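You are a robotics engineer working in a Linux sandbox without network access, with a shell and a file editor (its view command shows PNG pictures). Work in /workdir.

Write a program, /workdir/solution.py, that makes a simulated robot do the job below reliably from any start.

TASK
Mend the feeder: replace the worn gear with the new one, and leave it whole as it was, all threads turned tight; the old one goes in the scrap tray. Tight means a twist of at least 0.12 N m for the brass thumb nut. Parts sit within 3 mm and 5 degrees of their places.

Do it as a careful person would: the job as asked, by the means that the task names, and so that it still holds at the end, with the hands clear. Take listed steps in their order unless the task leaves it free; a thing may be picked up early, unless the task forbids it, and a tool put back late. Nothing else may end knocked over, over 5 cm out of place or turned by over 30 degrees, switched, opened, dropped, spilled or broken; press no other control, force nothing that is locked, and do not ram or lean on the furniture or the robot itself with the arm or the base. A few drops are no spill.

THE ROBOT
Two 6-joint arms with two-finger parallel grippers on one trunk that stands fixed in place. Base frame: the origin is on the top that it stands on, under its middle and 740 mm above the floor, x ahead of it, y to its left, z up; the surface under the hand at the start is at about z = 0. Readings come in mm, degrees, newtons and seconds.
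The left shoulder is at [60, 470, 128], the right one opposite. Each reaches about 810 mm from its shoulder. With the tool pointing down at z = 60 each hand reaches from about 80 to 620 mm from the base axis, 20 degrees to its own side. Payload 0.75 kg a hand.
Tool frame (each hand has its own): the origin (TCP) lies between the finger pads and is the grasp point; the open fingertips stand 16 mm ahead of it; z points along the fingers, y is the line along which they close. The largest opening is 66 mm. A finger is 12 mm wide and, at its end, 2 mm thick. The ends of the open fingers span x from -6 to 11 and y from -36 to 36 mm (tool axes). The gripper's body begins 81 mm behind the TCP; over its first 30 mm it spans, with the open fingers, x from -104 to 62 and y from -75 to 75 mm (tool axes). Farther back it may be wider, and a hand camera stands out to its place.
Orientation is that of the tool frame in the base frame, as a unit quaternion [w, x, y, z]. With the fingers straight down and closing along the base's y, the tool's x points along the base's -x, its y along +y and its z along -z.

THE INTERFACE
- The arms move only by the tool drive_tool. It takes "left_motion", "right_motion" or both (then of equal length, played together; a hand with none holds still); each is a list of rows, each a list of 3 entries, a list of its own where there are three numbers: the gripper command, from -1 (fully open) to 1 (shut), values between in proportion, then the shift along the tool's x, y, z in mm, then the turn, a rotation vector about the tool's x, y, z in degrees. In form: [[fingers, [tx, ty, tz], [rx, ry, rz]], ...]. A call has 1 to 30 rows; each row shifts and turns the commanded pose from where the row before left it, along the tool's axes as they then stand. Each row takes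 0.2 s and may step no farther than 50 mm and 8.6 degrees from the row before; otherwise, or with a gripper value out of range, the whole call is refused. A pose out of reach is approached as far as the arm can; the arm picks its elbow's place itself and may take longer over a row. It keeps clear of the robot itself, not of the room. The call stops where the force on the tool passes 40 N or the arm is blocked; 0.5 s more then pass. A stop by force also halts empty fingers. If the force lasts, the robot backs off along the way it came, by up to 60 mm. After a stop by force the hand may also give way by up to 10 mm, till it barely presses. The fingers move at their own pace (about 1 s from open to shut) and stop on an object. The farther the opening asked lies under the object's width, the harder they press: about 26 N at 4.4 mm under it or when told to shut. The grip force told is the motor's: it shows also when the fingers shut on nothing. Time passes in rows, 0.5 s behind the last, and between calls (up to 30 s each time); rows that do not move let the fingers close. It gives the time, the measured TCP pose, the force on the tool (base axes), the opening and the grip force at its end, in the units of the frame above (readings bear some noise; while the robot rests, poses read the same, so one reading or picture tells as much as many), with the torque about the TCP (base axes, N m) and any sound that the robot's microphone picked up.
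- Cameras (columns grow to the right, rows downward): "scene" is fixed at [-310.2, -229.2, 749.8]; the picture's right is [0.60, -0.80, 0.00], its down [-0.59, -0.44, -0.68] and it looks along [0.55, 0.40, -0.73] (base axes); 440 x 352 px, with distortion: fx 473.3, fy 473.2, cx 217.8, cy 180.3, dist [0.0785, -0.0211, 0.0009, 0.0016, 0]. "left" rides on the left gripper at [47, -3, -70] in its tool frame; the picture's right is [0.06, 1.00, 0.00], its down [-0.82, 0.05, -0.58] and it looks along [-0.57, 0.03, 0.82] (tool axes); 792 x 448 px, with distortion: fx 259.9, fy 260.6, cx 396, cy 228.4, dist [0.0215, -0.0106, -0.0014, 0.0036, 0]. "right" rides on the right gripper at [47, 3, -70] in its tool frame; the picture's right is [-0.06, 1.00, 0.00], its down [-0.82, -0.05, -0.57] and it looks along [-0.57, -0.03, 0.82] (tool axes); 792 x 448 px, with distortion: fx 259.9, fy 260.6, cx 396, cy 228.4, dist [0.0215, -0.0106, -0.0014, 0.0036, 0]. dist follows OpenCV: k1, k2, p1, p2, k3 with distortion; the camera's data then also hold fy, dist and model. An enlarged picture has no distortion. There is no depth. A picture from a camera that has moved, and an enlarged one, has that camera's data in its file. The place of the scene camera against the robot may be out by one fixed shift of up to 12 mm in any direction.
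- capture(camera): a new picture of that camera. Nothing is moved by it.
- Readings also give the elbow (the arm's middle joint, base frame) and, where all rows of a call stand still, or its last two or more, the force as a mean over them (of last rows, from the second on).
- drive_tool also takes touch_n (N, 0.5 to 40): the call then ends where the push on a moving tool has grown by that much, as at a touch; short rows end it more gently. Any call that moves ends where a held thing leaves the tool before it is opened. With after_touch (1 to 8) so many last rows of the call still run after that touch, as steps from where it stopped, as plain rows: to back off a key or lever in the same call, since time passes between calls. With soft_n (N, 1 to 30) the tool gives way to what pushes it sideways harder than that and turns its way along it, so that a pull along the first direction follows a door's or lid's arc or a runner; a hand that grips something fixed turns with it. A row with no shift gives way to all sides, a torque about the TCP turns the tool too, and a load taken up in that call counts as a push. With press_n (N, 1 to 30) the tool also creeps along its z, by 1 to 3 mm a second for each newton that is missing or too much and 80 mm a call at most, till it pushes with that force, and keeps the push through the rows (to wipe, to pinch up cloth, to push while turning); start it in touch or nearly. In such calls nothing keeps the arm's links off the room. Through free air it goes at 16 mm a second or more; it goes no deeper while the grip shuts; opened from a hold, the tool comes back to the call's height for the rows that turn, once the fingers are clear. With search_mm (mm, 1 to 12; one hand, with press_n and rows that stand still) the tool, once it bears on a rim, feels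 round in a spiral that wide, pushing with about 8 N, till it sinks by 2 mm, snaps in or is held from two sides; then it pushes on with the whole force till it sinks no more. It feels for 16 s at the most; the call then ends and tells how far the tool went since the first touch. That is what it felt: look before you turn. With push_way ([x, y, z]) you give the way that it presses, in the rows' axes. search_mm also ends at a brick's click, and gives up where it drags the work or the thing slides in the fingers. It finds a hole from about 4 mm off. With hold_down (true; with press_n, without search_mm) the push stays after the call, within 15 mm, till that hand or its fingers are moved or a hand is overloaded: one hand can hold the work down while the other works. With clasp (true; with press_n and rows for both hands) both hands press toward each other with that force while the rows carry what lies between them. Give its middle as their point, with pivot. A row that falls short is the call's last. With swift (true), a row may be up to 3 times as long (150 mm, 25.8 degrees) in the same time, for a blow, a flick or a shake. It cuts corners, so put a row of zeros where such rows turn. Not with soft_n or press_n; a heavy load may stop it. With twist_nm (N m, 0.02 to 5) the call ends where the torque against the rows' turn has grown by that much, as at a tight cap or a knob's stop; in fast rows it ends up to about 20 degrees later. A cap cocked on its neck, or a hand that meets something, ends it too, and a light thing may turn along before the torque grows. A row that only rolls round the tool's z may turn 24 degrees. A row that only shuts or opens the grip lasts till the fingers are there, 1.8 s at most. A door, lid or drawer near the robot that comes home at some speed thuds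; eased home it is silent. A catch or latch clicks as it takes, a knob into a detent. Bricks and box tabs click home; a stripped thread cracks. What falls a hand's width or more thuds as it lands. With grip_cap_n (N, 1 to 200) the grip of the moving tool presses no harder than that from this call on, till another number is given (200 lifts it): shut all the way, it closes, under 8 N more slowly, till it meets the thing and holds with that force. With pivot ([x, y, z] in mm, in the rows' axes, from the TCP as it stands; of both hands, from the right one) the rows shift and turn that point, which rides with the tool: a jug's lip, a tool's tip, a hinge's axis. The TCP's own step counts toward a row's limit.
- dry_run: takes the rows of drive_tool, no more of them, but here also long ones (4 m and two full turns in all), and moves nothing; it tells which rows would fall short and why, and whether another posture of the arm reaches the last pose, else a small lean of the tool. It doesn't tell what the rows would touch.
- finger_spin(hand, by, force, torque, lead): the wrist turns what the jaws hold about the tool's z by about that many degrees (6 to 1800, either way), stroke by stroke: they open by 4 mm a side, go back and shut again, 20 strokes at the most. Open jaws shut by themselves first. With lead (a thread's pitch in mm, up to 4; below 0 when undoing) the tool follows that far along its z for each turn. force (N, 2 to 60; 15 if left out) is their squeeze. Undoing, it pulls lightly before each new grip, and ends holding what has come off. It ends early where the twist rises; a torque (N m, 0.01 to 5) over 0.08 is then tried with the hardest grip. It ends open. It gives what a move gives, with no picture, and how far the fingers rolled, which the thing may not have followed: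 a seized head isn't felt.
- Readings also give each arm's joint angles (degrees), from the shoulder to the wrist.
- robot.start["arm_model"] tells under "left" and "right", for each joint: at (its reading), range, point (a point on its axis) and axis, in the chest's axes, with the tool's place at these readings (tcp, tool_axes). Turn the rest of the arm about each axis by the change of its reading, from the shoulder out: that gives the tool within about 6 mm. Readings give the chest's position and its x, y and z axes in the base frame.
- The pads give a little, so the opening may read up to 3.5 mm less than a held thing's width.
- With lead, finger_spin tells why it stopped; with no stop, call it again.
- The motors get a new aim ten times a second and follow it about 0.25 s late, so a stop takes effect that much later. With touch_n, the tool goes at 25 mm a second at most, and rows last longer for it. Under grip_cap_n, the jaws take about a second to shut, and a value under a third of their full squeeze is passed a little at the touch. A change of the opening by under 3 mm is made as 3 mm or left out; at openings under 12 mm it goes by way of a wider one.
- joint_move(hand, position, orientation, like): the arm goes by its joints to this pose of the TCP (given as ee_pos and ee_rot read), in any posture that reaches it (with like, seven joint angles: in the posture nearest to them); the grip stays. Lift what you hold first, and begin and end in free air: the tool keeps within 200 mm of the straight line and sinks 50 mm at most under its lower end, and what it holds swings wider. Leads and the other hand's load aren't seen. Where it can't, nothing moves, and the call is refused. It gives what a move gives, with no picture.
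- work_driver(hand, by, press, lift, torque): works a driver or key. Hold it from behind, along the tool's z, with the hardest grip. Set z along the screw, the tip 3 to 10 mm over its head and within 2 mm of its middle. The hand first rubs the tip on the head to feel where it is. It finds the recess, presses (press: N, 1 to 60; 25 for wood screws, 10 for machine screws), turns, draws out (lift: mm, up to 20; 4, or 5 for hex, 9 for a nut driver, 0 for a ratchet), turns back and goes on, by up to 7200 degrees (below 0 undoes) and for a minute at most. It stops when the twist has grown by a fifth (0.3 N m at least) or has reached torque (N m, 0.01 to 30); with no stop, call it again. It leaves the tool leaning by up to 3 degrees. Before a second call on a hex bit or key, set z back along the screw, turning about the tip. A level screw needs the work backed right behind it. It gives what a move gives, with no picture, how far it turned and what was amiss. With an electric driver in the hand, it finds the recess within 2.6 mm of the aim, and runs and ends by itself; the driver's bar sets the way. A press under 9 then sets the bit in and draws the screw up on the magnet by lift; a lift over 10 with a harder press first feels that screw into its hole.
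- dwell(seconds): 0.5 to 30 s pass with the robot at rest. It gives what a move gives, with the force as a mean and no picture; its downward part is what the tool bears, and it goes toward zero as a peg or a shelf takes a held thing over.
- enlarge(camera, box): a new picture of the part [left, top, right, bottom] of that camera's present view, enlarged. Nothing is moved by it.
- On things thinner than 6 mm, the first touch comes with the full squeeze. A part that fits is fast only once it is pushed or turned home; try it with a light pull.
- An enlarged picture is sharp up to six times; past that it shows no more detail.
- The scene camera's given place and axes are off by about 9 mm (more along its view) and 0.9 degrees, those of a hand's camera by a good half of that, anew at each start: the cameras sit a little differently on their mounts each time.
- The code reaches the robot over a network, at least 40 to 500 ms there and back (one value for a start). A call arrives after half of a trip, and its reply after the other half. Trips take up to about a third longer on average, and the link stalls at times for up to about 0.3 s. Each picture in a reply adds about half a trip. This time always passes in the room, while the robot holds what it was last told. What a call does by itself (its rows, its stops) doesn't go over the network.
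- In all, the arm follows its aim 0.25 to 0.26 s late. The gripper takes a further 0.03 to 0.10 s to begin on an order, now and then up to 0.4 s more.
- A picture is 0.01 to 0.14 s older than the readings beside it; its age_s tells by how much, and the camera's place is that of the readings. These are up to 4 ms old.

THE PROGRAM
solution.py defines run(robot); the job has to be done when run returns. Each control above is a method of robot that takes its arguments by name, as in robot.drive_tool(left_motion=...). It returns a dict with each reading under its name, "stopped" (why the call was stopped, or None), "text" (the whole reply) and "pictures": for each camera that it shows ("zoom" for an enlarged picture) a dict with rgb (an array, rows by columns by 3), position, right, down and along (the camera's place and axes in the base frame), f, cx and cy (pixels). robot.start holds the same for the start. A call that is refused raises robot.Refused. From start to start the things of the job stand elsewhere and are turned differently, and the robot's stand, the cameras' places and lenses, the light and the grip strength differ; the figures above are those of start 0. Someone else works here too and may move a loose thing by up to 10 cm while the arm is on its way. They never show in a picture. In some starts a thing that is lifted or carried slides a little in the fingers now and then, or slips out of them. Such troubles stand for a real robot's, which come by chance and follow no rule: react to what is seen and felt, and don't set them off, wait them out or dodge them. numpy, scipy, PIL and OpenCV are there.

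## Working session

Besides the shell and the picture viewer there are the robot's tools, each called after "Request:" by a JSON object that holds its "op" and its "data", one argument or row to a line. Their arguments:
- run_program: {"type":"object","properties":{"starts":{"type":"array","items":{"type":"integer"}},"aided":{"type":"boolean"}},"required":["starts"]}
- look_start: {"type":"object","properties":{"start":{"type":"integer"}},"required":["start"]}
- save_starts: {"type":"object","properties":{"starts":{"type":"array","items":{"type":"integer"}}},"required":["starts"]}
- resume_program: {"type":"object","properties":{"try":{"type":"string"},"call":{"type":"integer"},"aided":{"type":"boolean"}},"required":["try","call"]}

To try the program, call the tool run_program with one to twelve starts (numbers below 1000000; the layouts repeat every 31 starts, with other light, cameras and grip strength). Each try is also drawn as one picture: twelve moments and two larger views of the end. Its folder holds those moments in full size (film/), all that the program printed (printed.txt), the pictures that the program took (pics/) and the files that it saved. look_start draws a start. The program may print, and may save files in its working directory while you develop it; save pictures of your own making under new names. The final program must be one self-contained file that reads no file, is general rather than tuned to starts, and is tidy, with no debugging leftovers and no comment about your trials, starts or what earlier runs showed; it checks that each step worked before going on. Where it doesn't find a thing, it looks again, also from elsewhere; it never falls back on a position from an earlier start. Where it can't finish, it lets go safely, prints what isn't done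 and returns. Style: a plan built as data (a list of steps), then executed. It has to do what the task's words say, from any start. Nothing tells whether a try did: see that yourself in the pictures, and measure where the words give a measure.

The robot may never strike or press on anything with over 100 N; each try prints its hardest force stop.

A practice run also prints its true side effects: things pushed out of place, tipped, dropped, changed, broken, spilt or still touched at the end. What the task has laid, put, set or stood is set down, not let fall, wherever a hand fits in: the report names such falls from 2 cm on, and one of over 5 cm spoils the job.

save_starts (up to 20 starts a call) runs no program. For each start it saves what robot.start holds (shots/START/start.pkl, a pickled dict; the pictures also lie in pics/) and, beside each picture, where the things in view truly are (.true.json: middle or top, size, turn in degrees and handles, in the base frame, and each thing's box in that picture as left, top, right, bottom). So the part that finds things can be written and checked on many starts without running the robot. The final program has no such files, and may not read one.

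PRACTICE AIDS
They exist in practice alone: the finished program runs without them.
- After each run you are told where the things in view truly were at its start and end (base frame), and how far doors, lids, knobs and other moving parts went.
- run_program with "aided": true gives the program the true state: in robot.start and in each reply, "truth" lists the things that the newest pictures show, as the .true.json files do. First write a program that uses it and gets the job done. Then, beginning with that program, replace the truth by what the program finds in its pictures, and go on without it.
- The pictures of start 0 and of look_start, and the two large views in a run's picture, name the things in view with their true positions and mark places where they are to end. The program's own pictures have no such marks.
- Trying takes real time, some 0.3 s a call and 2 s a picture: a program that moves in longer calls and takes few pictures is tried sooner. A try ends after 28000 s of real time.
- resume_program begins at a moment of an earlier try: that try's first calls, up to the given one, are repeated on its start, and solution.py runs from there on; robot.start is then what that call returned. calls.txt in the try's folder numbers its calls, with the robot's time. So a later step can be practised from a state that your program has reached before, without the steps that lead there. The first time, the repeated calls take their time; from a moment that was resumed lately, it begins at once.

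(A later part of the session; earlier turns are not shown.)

```bash
cd /workdir; cut -c1-220 runs/054_start74/debug.txt | head -150; tail -52 runs/054_start74/trace.txt | cut -c1-200
```

```text
427 == step 7 set_aside ('lever',) call 1
427   grip cost 8.54 slant 0.00 rest 0 to False room 1.95
433   feeder 25 0.93 [-0.46  1.49 -0.21  0.48  0.07 -0.03] at [216.9   34.52  -0.21] #0
439   feeder 0 0.89 [ 0.01 -0.12 -0.78 -0.26  0.14  0.04] at [215.06  33.08  -0.79] #1
443   take lever [ 0.09  0.17 -0.68  0.19  0.16 -0.09] 2.90
444   opening 11.50
448   in hand lever 0.74 [ 0.02 -0.16 -0.15  0.02  0.36 -0.15] #2
458 !! DROP lever 16.94 7.55 111.87
461    truth [([193.0, 53.0, 68.0], -41.0, 180)]
469   overview #3
472   overview #4
475   overview #5
482   overview #6
485   overview #7
488   overview #8
488   sighting lever 0.67 [198.26 131.45   5.96] 36.85 90.00
488   sighting lever 0.66 [160.05  67.81  17.42] -36.28 178.39
501   feeder 25 0.91 [-0.26 -1.17 -0.27 -0.04 -0.06 -0.1 ] at [214.68  32.54  -0.26] #9
501   at feeder #10
501   sighting lever 0.99 [185.18  30.49  78.31] -41.55 178.49
501   sighting lever 0.63 [222.2   72.41  77.68] 138.55 178.90
518   identify lever [  1.     1.     0.66   0.66   0.47   0.47 156.2  156.2   53.31  53.31  -9.87  -9.87] [184.92  30.25  78.83] 177.54 #11
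532   cross [418 179 417 178 417 178 412 179 412 179 202 179 198 179 -29 109] 8 ['#12', '#13']
542   lever 10 0.96 [ 0.7   0.76 -1.13 -0.5  -0.05  0.07] at [185.34  29.87  78.63] #14
542    found [200.04  54.11  68.24] lean 179.49 from feeder [-25.25  -4.21  68.24]
542   grip cost 560.49 slant 0.00 rest 180 to 128.00 room -4.31
549   lever 25 0.99 [ 0.14 -0.23 -1.2   0.28 -0.27 -0.14] at [185.6   29.95  79.83] #15
552   lever 6 0.96 [ 0.5   0.    1.24  0.54  0.3  -0.04] at [185.97  29.62  78.59] #16
558     settle 4 blocked [-0.67  0.41 -4.92  0.95  0.45  0.05]
559     TEXT stops so far: 1, the hardest at 44 N | stopped in row 4 (left hand): the force on the tool passed its limit at 44 N (the readings are from after the stop); the commanded pose is now the measured one
559     STOPPED stopped in row 4 (left hand): the force on the tool passed its limit at 44 N (the readings are from after the stop); the commanded pose is now the measured one [212.    59.15 109.35]
560     TEXT stops so far: 1, the hardest at 44 N
562     TEXT stops so far: 1, the hardest at 44 N
563     TEXT stops so far: 1, the hardest at 44 N
563    found [200.69  54.02  68.59] lean 179.69 from feeder [-24.87  -3.66  68.59]
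563   grip cost 575.93 slant 16.00 rest 180 to 132.00 room -4.54
565     TEXT stops so far: 1, the hardest at 44 N
567     TEXT stops so far: 1, the hardest at 44 N
567   lever 25 0.96 [ 0.91  0.23 -1.66  0.43  0.31 -0.05] at [186.49  28.84  80.25] #17
570     TEXT stops so far: 1, the hardest at 44 N
571     TEXT stops so far: 1, the hardest at 44 N
571   lever 6 0.88 [-0.23 -0.62  0.73  0.38  0.31 -0.27] at [186.74  29.46  79.53] #18
573     TEXT stops so far: 1, the hardest at 44 N
575     TEXT stops so far: 2, the hardest at 44 N | stopped in row 2 (left hand): the force on the tool passed its limit at 44 N (the readings are from after the stop); the commanded pose is now the measured one
575     STOPPED stopped in row 2 (left hand): the force on the tool passed its limit at 44 N (the readings are from after the stop); the commanded pose is now the measured one [218.38  62.74  97.56]
575   take lever [-3.25 -0.52 -8.69  0.99  0.49  0.04] -0.60
576     TEXT stops so far: 2, the hardest at 44 N
578     TEXT stops so far: 2, the hardest at 44 N
579     TEXT stops so far: 2, the hardest at 44 N
579    found [201.5   53.97  69.88] lean 178.72 from feeder [-24.48  -2.96  69.88]
579   grip cost 570.12 slant 16.00 rest 180 to 132.00 room -4.14
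580     TEXT stops so far: 2, the hardest at 44 N
584     TEXT stops so far: 2, the hardest at 44 N
584   lever 25 0.95 [-1.49  0.8   1.62 -0.24 -0.26  0.41] at [185.12  29.84  77.88] #19
586     TEXT stops so far: 2, the hardest at 44 N
587     TEXT stops so far: 2, the hardest at 44 N
588     TEXT stops so far: 2, the hardest at 44 N
589     TEXT stops so far: 2, the hardest at 44 N
589     settle 3  [ 2.9  -0.07 -1.93  0.12 -0.38  0.29]
589   lever 6 0.95 [ 0.02 -0.46  0.31 -0.22 -0.73 -0.11] at [185.45  30.17  77.58] #20
591     TEXT stops so far: 2, the hardest at 44 N
592     TEXT stops so far: 2, the hardest at 44 N
594     TEXT stops so far: 2, the hardest at 44 N
594     settle 3 blocked [ 3.11  1.3  -5.59  1.56  0.28  0.27]
595     TEXT stops so far: 3, the hardest at 46 N | stopped in row 4 (left hand): the force on the tool passed its limit at 46 N (the readings are from after the stop); the commanded pose is now the measured one
595     STOPPED stopped in row 4 (left hand): the force on the tool passed its limit at 46 N (the readings are from after the stop); the commanded pose is now the measured one [202.27  53.36 107.23]
596     TEXT stops so far: 3, the hardest at 46 N
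599     TEXT stops so far: 3, the hardest at 46 N
600     TEXT stops so far: 3, the hardest at 46 N
600    found [200.15  54.67  67.79] lean 179.23 from feeder [-25.7   -3.86  67.8 ]
600   grip cost 593.82 slant 33.00 rest 180 to 140.00 room -4.66
601     TEXT stops so far: 3, the hardest at 46 N
604     TEXT stops so far: 3, the hardest at 46 N
604   lever 25 0.96 [ 2.21 -1.05 -3.36  0.22  0.88 -0.22] at [187.8   29.46  80.94] #21
607     TEXT stops so far: 3, the hardest at 46 N
608     TEXT stops so far: 3, the hardest at 46 N
608   lever 6 0.93 [ 0.29 -0.01  0.44  0.02  0.44 -0.18] at [188.03  29.28  80.5 ] #22
610     TEXT stops so far: 3, the hardest at 46 N
612     TEXT stops so far: 3, the hardest at 46 N
613     TEXT stops so far: 4, the hardest at 46 N | stopped in row 2 (left hand): the force on the tool passed its limit at 41 N (the readings are from after the stop); the commanded pose is now the measured one
613     STOPPED stopped in row 2 (left hand): the force on the tool passed its limit at 41 N (the readings are from after the stop); the commanded pose is now the measured one [223.59  67.78  94.43]
613   take lever [-4.74 -3.04 -5.57  0.55  0.12 -0.76] 0.40
614     TEXT stops so far: 4, the hardest at 46 N
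616     TEXT stops so far: 4, the hardest at 46 N
617     TEXT stops so far: 4, the hardest at 46 N
617    found [202.77  53.76  70.71] lean 178.70 from feeder [-23.73  -1.91  70.71]
617   grip cost 565.06 slant 0.00 rest 180 to 128.00 room -2.28
619     TEXT stops so far: 4, the hardest at 46 N
622     TEXT stops so far: 4, the hardest at 46 N
622   lever 25 0.97 [-2.08  1.22  1.37  0.32 -0.3   0.39] at [185.68  29.72  79.07] #23
624     TEXT stops so far: 4, the hardest at 46 N
625     TEXT stops so far: 4, the hardest at 46 N
625   lever 6 0.94 [ 0.16 -0.04  0.45  0.4  -0.12 -0.  ] at [185.84  29.66  78.63] #24
627     TEXT stops so far: 4, the hardest at 46 N
628     TEXT stops so far: 4, the hardest at 46 N
629     TEXT stops so far: 4, the hardest at 46 N
630     TEXT stops so far: 4, the hardest at 46 N
630     settle 4  [-0.61 -0.01 -4.38  0.93  0.6   0.02]
632     TEXT stops so far: 5, the hardest at 50 N | stopped in row 4 (left hand): the force on the tool passed its limit at 50 N (the readings are from after the stop); the commanded pose is now the measured one
632     STOPPED stopped in row 4 (left hand): the force on the tool passed its limit at 50 N (the readings are from after the stop); the commanded pose is now the measured one [212.61  59.44 109.59]
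50 t548.8 l n12 g0.30 [16.9, 7.8, 35.5, 0.9, 0.4, 53.4] p[204.6, 64.7, 147.6] q[69.8, 16.2, 83.9, 1.3, 81.6, -61.5] F[-0.2, -1.8, 4.2] T[0.26, 0.03, 0.0] w23.3/0 
52 t551.1 l n5 g0.30 [0.8, 1.7, 37.4, 0.3, 0.3, -0.1] p[205.6, 64.1, 110.9] q[69.7, 18.3, 87.9, 1.3, 76.0, -61.7] F[1.4, -2.1, 3.7] T[0.29, 0.09, 0.0] w23.3/0 
53 t552.3 l n2 g0.30 [0.1, -1.0, 4.4, -0.1, 0.1, -0.3] p[205.7, 64.6, 106.9] q[69.7, 18.4, 88.6, 1.3, 75.2, -61.7] F[1.7, -3.0, 9.7] T[0.3, 0.15, 0.02] w23.7/1 
55 t554.0 l n2 g0.30 [0.1, -0.2, 4.2, -0.3, -0.1, -0.1] p[205.8, 64.7, 106.9] q[69.7, 17.7, 89.6, 1.2, 73.8, -61.8] F[1.5, -3.1, 15.1] T[0.31, 0.32, -0.01] w24.1/2 
56 t555.1 l n2 g0.30 [0.0, -0.2, 5.4, 0.3, 0.2, -0.1] p[205.9, 64.7, 106.9] q[69.8, 17.7, 89.6, 1.0, 73.8, -61.6] F[-3.1, 9.5, 17.1] T[-0.08, 0.1, -0.06] w24.1/2 
57 t556.3 l n2 g0.30 [0.2, -0.3, 4.5, 0.5, 0.1, -0.1] p[206.1, 64.6, 106.9] q[69.7, 17.7, 89.6, 1.1, 73.7, -61.6] F[-2.0, 6.3, 25.6] T[0.22, 0.16, -0.08] w24.4/3 
58 t557.5 l n2 g0.30 [-0.1, -0.6, 4.5, 0.5, 0.2, -0.1] p[206.1, 64.6, 106.9] q[69.7, 17.7, 89.6, 1.1, 73.7, -61.6] F[-3.9, 11.9, 26.2] T[0.0, 0.1, -0.13] w24.4/3 
59 t558.9 l n6 g0.30 [0.2, -0.0, 21.6, 1.0, 0.4, -0.1] p[205.6, 64.7, 107.0] q[69.8, 17.7, 89.6, 1.1, 73.8, -61.7] F[-0.9, 3.1, 1.4] T[-0.25, 0.03, 0.0] w23.7/1 stopped in row 4 (left hand): the force
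60 t559.8 l n1 g0.30 [0.0, 0.0, 0.0, 0.0, 0.0, 0.0] p[205.8, 64.7, 107.1] q[69.8, 17.7, 89.6, 1.0, 73.8, -61.6] F[-1.4, 1.2, -0.5] T[0.08, 0.09, 0.01] w23.3/0 
61 t562.4 l n9 g0.30 [-1.1, -0.2, -41.0, -0.7, -0.4, 0.2] p[205.3, 65.5, 137.1] q[69.8, 16.2, 86.0, 1.0, 79.1, -61.6] F[-0.2, -0.7, -5.9] T[-0.25, -0.09, 0.04] w23.3/0 
62 t563.4 r n1 g-1.00 [0.0, 0.0, 0.0, 0.0, 0.0, 0.0] p[212.4, -419.6, 298.0] q[25.3, -35.6, 108.2, -6.0, 107.5, 25.8] F[0.4, 0.4, -0.2] T[-0.04, -0.02, -0.02] w65.9/0 
63 t564.9 l n1 g0.30 [0.0, 0.0, 0.0, 0.0, 0.0, 0.0] p[205.7, 65.1, 138.4] q[69.7, 16.1, 85.8, 1.0, 79.2, -61.6] F[0.5, -0.6, -5.1] T[-0.21, -0.07, 0.01] w23.3/0 
64 t567.1 l n7 g0.30 [26.8, 0.0, 4.3, 2.0, -15.7, 0.1] p[219.4, 79.7, 148.1] q[60.1, 10.9, 93.0, 17.1, 73.4, -75.9] F[0.9, -1.5, 4.3] T[0.23, 0.04, -0.06] w23.3/0 
66 t569.5 l n5 g0.30 [-0.6, 2.1, 39.0, 0.1, 0.1, -0.5] p[212.8, 71.1, 111.3] q[61.4, 13.6, 96.5, 17.9, 66.9, -75.9] F[1.9, -1.9, 4.6] T[0.18, 0.03, -0.09] w23.3/0 
67 t570.7 l n2 g0.30 [-0.1, -0.5, 5.7, -0.0, 0.3, 0.3] p[210.3, 70.0, 105.9] q[61.9, 13.9, 97.1, 17.8, 65.9, -75.8] F[1.4, -2.4, 3.7] T[0.18, 0.18, -0.06] w23.3/0 
69 t573.0 l n5 g0.30 [1.2, 0.3, 21.0, 0.2, 0.1, -0.1] p[210.1, 67.7, 95.5] q[62.0, 14.9, 97.9, 18.3, 64.0, -76.6] F[-1.6, 10.4, 22.4] T[0.44, 0.39, -0.25] w25.2/4 
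70 t574.6 l n2 g0.30 [0.2, -0.6, 8.5, -0.0, 0.3, -0.3] p[211.2, 66.9, 95.8] q[62.0, 14.6, 98.2, 18.2, 63.3, -76.5] F[0.3, 0.8, -0.6] T[-0.25, -0.11, 0.08] w35.9/0 stopped in row 2 (left hand): the for
71 t575.5 l n1 g0.30 [0.0, 0.0, 0.0, 0.0, 0.0, 0.0] p[210.4, 67.8, 95.8] q[62.0, 14.7, 98.2, 18.2, 63.6, -76.5] F[-2.1, 2.5, -0.7] T[0.0, 0.02, 0.05] w22.9/0 
72 t578.1 l n9 g0.30 [-2.2, -0.1, -40.6, -0.5, -0.2, 0.1] p[215.6, 75.8, 126.4] q[60.7, 12.2, 95.5, 17.7, 69.4, -76.2] F[-0.1, -1.1, -6.1] T[-0.23, -0.07, 0.1] w22.9/0 
73 t579.1 r n1 g-1.00 [0.0, 0.0, 0.0, 0.0, 0.0, 0.0] p[212.4, -419.9, 297.7] q[25.3, -35.6, 108.2, -6.0, 107.5, 25.8] F[-0.6, 0.8, -0.3] T[-0.01, 0.0, -0.01] w65.9/0 
74 t580.5 l n1 g0.30 [0.0, 0.0, 0.0, 0.0, 0.0, 0.0] p[215.9, 75.5, 127.3] q[60.7, 12.1, 95.4, 17.7, 69.5, -76.2] F[0.5, -1.8, -5.2] T[-0.22, -0.11, 0.09] w22.9/0 
75 t583.5 l n11 g0.30 [-48.7, -2.1, -4.2, 1.5, 33.6, -0.9] p[194.4, 47.5, 147.0] q[77.5, 25.4, 71.3, -11.6, 94.8, -52.9] F[1.5, -2.8, 3.7] T[0.24, 0.13, 0.05] w22.9/0 
77 t586.0 l n6 g0.30 [1.6, -2.5, 39.6, -0.2, -0.0, 0.3] p[196.5, 59.6, 104.8] q[77.0, 25.1, 80.0, -11.9, 86.9, -52.4] F[1.4, -11.1, 7.0] T[0.36, 0.01, 0.07] w23.3/0 
78 t587.2 l n2 g0.30 [1.4, 2.8, 0.8, -0.1, -0.5, 0.0] p[196.7, 59.4, 104.7] q[77.0, 25.1, 80.0, -11.8, 86.7, -52.6] F[-1.1, -5.2, 6.9] T[0.38, 0.03, 0.05] w23.7/2 
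79 t588.3 l n2 g0.30 [1.8, 2.5, 0.7, -0.1, -0.3, -0.5] p[196.8, 59.4, 104.8] q[76.9, 24.9, 80.2, -11.6, 86.4, -52.7] F[-2.1, -3.2, 8.5] T[0.32, 0.07, 0.02] w24.1/3 
80 t589.4 l n2 g0.30 [1.8, 2.4, 0.6, -0.2, -0.1, -0.8] p[197.0, 59.3, 104.8] q[76.8, 24.9, 80.2, -11.5, 86.4, -52.7] F[-2.5, -3.2, 9.3] T[0.45, 0.08, 0.03] w24.1/4 
82 t591.2 l n2 g0.30 [2.9, -0.9, 8.7, 0.2, 0.4, -0.4] p[197.1, 59.4, 105.1] q[76.8, 24.2, 81.2, -11.5, 85.1, -52.2] F[-4.7, -4.3, 16.3] T[0.4, 0.27, 0.04] w24.1/3 
83 t592.4 l n2 g0.30 [1.5, 1.6, 6.1, 0.3, 0.6, -0.1] p[197.2, 59.5, 105.2] q[76.8, 23.9, 81.6, -11.6, 84.6, -51.9] F[-6.4, -1.2, 19.3] T[0.28, 0.29, 0.08] w24.4/3 
84 t593.5 l n2 g0.30 [1.1, 2.4, 5.0, 0.4, 0.5, 0.1] p[197.3, 59.4, 105.1] q[76.9, 23.9, 81.7, -11.8, 84.5, -51.9] F[-9.3, 1.7, 23.1] T[0.29, 0.37, 0.16] w24.4/5 
85 t595.1 l n6 g0.30 [1.5, 0.2, 25.8, 1.5, 1.1, 0.2] p[196.7, 59.8, 105.0] q[77.0, 23.6, 82.2, -11.9, 84.1, -52.2] F[-0.8, 0.9, 3.6] T[-0.11, -0.04, -0.04] w23.7/2 stopped in row 4 (left hand): the fo
86 t596.0 l n1 g0.30 [0.0, 0.0, 0.0, 0.0, 0.0, 0.0] p[196.5, 59.8, 105.1] q[77.0, 23.6, 82.2, -11.9, 84.1, -52.2] F[-0.3, -0.6, 1.2] T[0.09, -0.01, -0.08] w23.3/1 
87 t598.6 l n9 g0.30 [0.1, -0.9, -41.1, -0.6, -0.5, 0.2] p[191.0, 52.7, 137.6] q[78.0, 23.5, 76.0, -11.9, 90.7, -52.3] F[-0.1, 3.1, -4.8] T[-0.28, -0.04, -0.04] w22.9/0 
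88 t599.5 r n1 g-1.00 [0.0, 0.0, 0.0, 0.0, 0.0, 0.0] p[212.4, -419.9, 297.7] q[25.3, -35.6, 108.2, -5.9, 107.5, 25.8] F[0.2, 0.5, 0.7] T[0.02, 0.0, -0.05] w65.9/0 
89 t600.9 l n1 g0.30 [0.0, 0.0, 0.0, 0.0, 0.0, 0.0] p[190.8, 52.3, 138.3] q[78.0, 23.5, 75.9, -11.9, 90.8, -52.3] F[0.0, 2.6, -4.8] T[-0.23, -0.05, -0.01] w22.9/0 
90 t604.0 l n12 g0.30 [82.7, 3.9, 4.6, 1.4, -49.1, 0.1] p[230.4, 92.6, 141.1] q[49.9, 9.2, 102.0, 37.0, 69.1, -95.3] F[1.8, -1.3, 4.5] T[0.15, 0.11, -0.13] w22.9/0 
92 t606.6 l n5 g0.30 [2.0, 3.2, 36.6, 0.3, 0.2, -0.6] p[220.0, 75.9, 108.6] q[52.6, 12.9, 103.7, 38.9, 63.6, -96.5] F[0.8, -1.3, 3.5] T[0.2, 0.11, -0.16] w22.9/0 
93 t607.8 l n2 g0.30 [-0.5, 0.2, 2.0, -0.3, 0.7, -0.3] p[218.5, 74.4, 106.4] q[53.2, 13.0, 103.8, 38.2, 62.9, -95.4] F[0.5, 0.6, 2.6] T[0.08, 0.23, -0.07] w22.9/0 
95 t610.4 l n6 g0.30 [2.3, -0.2, 22.8, 0.4, -0.2, -0.1] p[215.9, 70.0, 94.3] q[53.8, 14.3, 104.5, 39.3, 60.8, -96.2] F[0.5, 9.9, 17.7] T[0.34, 0.35, -0.4] w24.4/4 
96 t611.5 l n2 g0.30 [-1.2, -1.3, 7.3, 0.1, 0.2, 0.2] p[216.3, 69.9, 94.2] q[53.7, 14.1, 105.0, 39.8, 60.3, -96.6] F[2.0, 15.2, 27.2] T[0.42, 0.53, -0.51] w25.5/7 
97 t612.8 l n2 g0.30 [-1.3, -2.0, 7.4, 0.5, 0.4, 0.3] p[216.2, 70.0, 94.5] q[53.7, 14.1, 104.9, 39.7, 60.3, -96.3] F[3.0, -1.6, 0.4] T[0.09, 0.13, -0.12] w22.9/0 stopped in row 2 (left hand): the forc
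98 t613.8 l n1 g0.30 [0.0, 0.0, 0.0, 0.0, 0.0, 0.0] p[216.2, 70.0, 94.5] q[53.7, 14.1, 104.9, 39.7, 60.3, -96.3] F[-1.3, 0.5, -0.3] T[-0.06, 0.0, 0.06] w22.9/0 
99 t616.3 l n9 g0.30 [-3.9, 0.7, -39.7, -0.6, -0.2, 0.3] p[227.7, 84.8, 119.9] q[51.0, 11.3, 103.5, 38.0, 65.4, -95.0] F[0.2, -0.4, -6.0] T[-0.17, -0.12, 0.19] w22.9/0 
100 t617.3 r n1 g-1.00 [0.0, 0.0, 0.0, 0.0, 0.0, 0.0] p[212.4, -419.9, 297.8] q[25.3, -35.6, 108.2, -5.9, 107.5, 25.8] F[0.2, -0.7, -0.6] T[-0.02, 0.02, 0.0] w65.9/0 
101 t618.7 l n1 g0.30 [0.0, 0.0, 0.0, 0.0, 0.0, 0.0] p[227.8, 84.6, 121.3] q[51.0, 11.2, 103.4, 38.0, 65.5, -95.0] F[0.8, -1.5, -5.4] T[-0.18, -0.13, 0.16] w22.9/0 
102 t621.5 l n10 g0.30 [-48.9, -4.7, -9.8, 1.4, 34.8, -0.5] p[209.3, 63.9, 150.1] q[69.4, 16.6, 82.7, 1.0, 82.4, -60.9] F[0.7, -2.3, 4.4] T[0.18, 0.13, -0.02] w22.9/0 
104 t624.0 l n6 g0.30 [-1.4, -2.0, 40.1, 0.3, -0.0, 0.8] p[206.3, 65.6, 110.0] q[69.7, 18.1, 88.4, 1.0, 75.7, -61.4] F[1.3, -1.9, 3.7] T[0.26, 0.07, 0.0] w22.9/0 
105 t625.1 l n2 g0.30 [-0.9, -0.1, 3.5, -0.2, -0.3, 0.1] p[206.1, 65.1, 107.0] q[69.6, 18.1, 88.9, 1.3, 74.7, -62.0] F[2.2, -4.4, 10.5] T[0.38, 0.11, -0.05] w23.3/2 
107 t626.9 l n2 g0.30 [-0.1, -0.2, 3.6, -0.3, -0.1, -0.3] p[206.1, 65.2, 107.0] q[69.6, 17.8, 89.4, 1.3, 74.1, -62.0] F[2.6, -3.3, 14.3] T[0.32, 0.22, -0.11] w23.7/2 
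108 t628.1 l n2 g0.30 [-0.2, -0.2, 4.0, 0.2, 0.3, -0.2] p[206.3, 65.2, 107.0] q[69.5, 17.7, 89.5, 1.3, 73.9, -61.9] F[0.9, -0.9, 17.8] T[0.36, 0.32, -0.08] w23.7/3 
109 t629.2 l n2 g0.30 [-0.3, -0.3, 4.0, 0.3, 0.3, -0.1] p[206.3, 65.3, 107.0] q[69.7, 17.6, 89.8, 0.9, 73.6, -61.5] F[-0.8, 5.7, 20.5] T[0.03, 0.18, -0.1] w24.1/3 
110 t630.4 l n2 g0.30 [-0.5, 0.3, 3.4, 0.5, 0.0, 0.2] p[206.3, 65.3, 107.0] q[69.7, 17.6, 89.8, 0.9, 73.6, -61.5] F[-0.3, 7.3, 24.2] T[0.32, 0.25, -0.13] w24.1/2 
111 t631.9 l n6 g0.30 [0.5, -0.4, 22.5, 1.1, 0.4, -0.1] p[206.2, 65.0, 107.2] q[69.7, 17.5, 89.8, 1.1, 73.5, -61.6] F[-1.1, 3.3, -1.0] T[-0.17, 0.01, -0.02] w22.9/0 stopped in row 4 (left hand): the f
```

```bash
cd /workdir; wc -l src/*.py; ls runs | tail -5; diff -rq src tmp/src_ctx11b; cat src/b_things.py
```

```text
    87 src/a_geom.py
   139 src/b_shape.py
    84 src/b_things.py
   198 src/c_view.py
   282 src/d_arm.py
   329 src/e_see.py
   485 src/f_bench.py
   531 src/g_job.py
  2135 total
050_start90
051_start72
052_start72
053_start74
054_start74
Files src/a_geom.py and tmp/src_ctx11b/a_geom.py differ
Files src/e_see.py and tmp/src_ctx11b/e_see.py differ
Files src/f_bench.py and tmp/src_ctx11b/f_bench.py differ


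# The feeder's frame: origin on the table under the shaft, x along the cover towards the lever.
# A part's frame: origin at the foot of its bore (the cover: between its bores), axes as when fitted.

def feeder_shape():
    solids = [block("black", -55.3, 55.3, -45.25, 45.25, 0, 10.4, 1.5, foot=False),
              prism("teal", oblong(-43, 43, -29, 29, 6), 52, 58),
              block("teal", -29, 29, -15, 15, 14, 52, weight=0),
              block("teal", -47, 47, -15, 15, 10, 14, weight=0),
              block("teal", 28, 34, -25, -17, 58, 66.5, weight=0)]
    for x, y, top in ((0, 0, 72.1), (20, 19, 77.3)):
        solids += [prism("teal", circle(2.5, x, y, 8), 58, top - 1, weight=0),
                   prism("steel", circle(1.8, x, y, 16), top - 0.2, top)]
    for side in (1, -1):
        outward = shift(8, 0, 63.4) @ turn(x=-90 * side)
        solids += [block("teal", 3.2, 12.4, *sorted([12.5 * side, 29 * side]), 58, 67.8, 0.7),
                   prism("brass", circle(4, n=6), 29, 33, outward, weight=0),
                   prism("white", circle(1.8, n=16), 33, 43.1, outward),
                   prism("teal", circle(6, 35 * side), 58, 80.2, crease=True),
                   prism("steel", circle(3, 35 * side, n=16), 80, 90.5),
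                   cone("steel", 3, 2.05, 90.5, 92.4, 35 * side, crease=True)]
    return Shape(solids)


@lru_cache
def finger_shape(opening):
    """The ends of both fingers in the tool's frame."""
    root = np.array([[17.25, 22.1, -30], [-12.35, 22.1, -30], [-18.45, 4.5, -30], [17.25, 4.5, -30]])
    tip = np.array([[8.05, 1.8, 16.1], [-1.85, 1.8, 16.1], [-1.85, 0, 16.1], [8.05, 0, 16.1]])
    root, tip = root + [0, opening / 2, 0], tip + [0, opening / 2, 0]
    return Shape([Solid("finger", root, tip, foot=False),
                  Solid("finger", (root * [1, -1, 1])[::-1], (tip * [1, -1, 1])[::-1], foot=False)], spacing=0.6)


@lru_cache
def finger_points(opening):
    """Points all over both fingers in the tool's frame."""
    heights = [-81, -30, 16.1]
    bounds = [[-25, -18.5, -1.9], [25, 17.3, 8.1], [4.5, 4.5, 0], [42, 22.1, 1.8]]
    rims = [rim(*(np.interp(z, heights, bound) for bound in bounds), z, 6) for z in np.arange(16.1, -81, -5)]
    points = np.vstack(rims) + [0, opening / 2, 0]
    return np.vstack([points, points * [1, -1, 1]])


BODY = np.vstack([rim(-35, 35, -75, 75, -81), rim(-104, 62, -25, 25, -81), rim(35, 62, -21, 21, -60),
                  rim(-35, 35, -35, 35, -200)])
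HAND = np.vstack([BODY, rim(-19, 17, -38, 38, -30)])


def nut_shape(wheel):
    return Shape(wheel + [prism("brass", circle(7.4), 0, 5, crease=True)],
                 [(0, 0, 14, 3.3, 1), (0, 0, 0, 3.95, -1)], spacing=0.5)


def gear_shape(material):
    return Shape([cone(material, 8.0, 7.65, 0, 14, n=32, crease=True)],
                 [(0, 0, 14, 2.7, 1), (0, 0, 0, 2.7, -1)], spacing=0.5)


FEEDER = feeder_shape()
TRAY = Shape([prism("red", oblong(-55, 55, -45, 45, 8), 0, 22)], spacing=2)
TRAY_WALLS = Shape([block("red", *sides, 0, 22) for sides in
                    ((-55, -49, -43, 43), (49, 55, -43, 43), (-53, 53, -45, -39), (-53, 53, 39, 45))], spacing=10)
BOARD_HEIGHT = 9.0
NUT = nut_shape([prism("brass", circle(12.1), 5, 14, crease=True)])
FLUTED_NUT = nut_shape([prism("brass", circle(12.45, n=6), 5, 14, turn(z=15 * k), crease=True) for k in range(4)])
COVER = Shape([prism("grey", oblong(-43, 43, -15, 15, 6.2, 2), 0, 6), block("grey", -13, 13, -7, 7, 4, 18, 1.5)],
              [(x, 0, z, 3.56, way) for x in (35, -35) for z, way in ((6, 1), (0, -1))])
LEVER = Shape([prism("orange", oblong(-6, 6, -63, 7, 4), 0, 20), prism("orange", oblong(-16, 0, -26, -12, 3), 15, 20),
               prism("steel", circle(2.35, -3.6, -19, 16), 20, 20.3),
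               prism("steel", circle(5.5, -3.6, -19, 16), 3, 8, weight=0)],
              [(0, 0, 20, 2.9, 1), (0, 0, 0, 2.9, -1)])

# Some parts have much the same outline either way up. Each mark gives the height about which the part flips, the end
# that bears the mark (1 top, -1 foot, 0 neither), and how many times more the brightness ripples along its first lines
# than along its second.
ARC = circle(7.8, n=240)[np.arange(-37, 37)]
TEETH = (7, 0, 1, [np.c_[ARC, np.full(len(ARC), z)] for z in (3.5, 4.25, 5)],
         [np.c_[ARC, np.full(len(ARC), z)] for z in (9, 9.75, 10.5)])
BOSS = (9.5, -1, 5, [np.linspace((x, 5.4 * side, 0), (x, 8.8 * side, 0), 25) for x in (-1, 0, 1) for side in (1, -1)],
        [np.linspace((-1.7, y * side, 0), (1.7, y * side, 0), 25) for y in (5.3, 5.8, 9) for side in (1, -1)])
KNOB = (3, 1, 2.5, [np.linspace((x, -11, 17), (x, 11, 17), 60) for x in (-8, -4, 0, 4, 8)],
        [np.linspace((x, -11, 6), (x, 11, 6), 60) for x in (-25, -23, 23, 25)])
```

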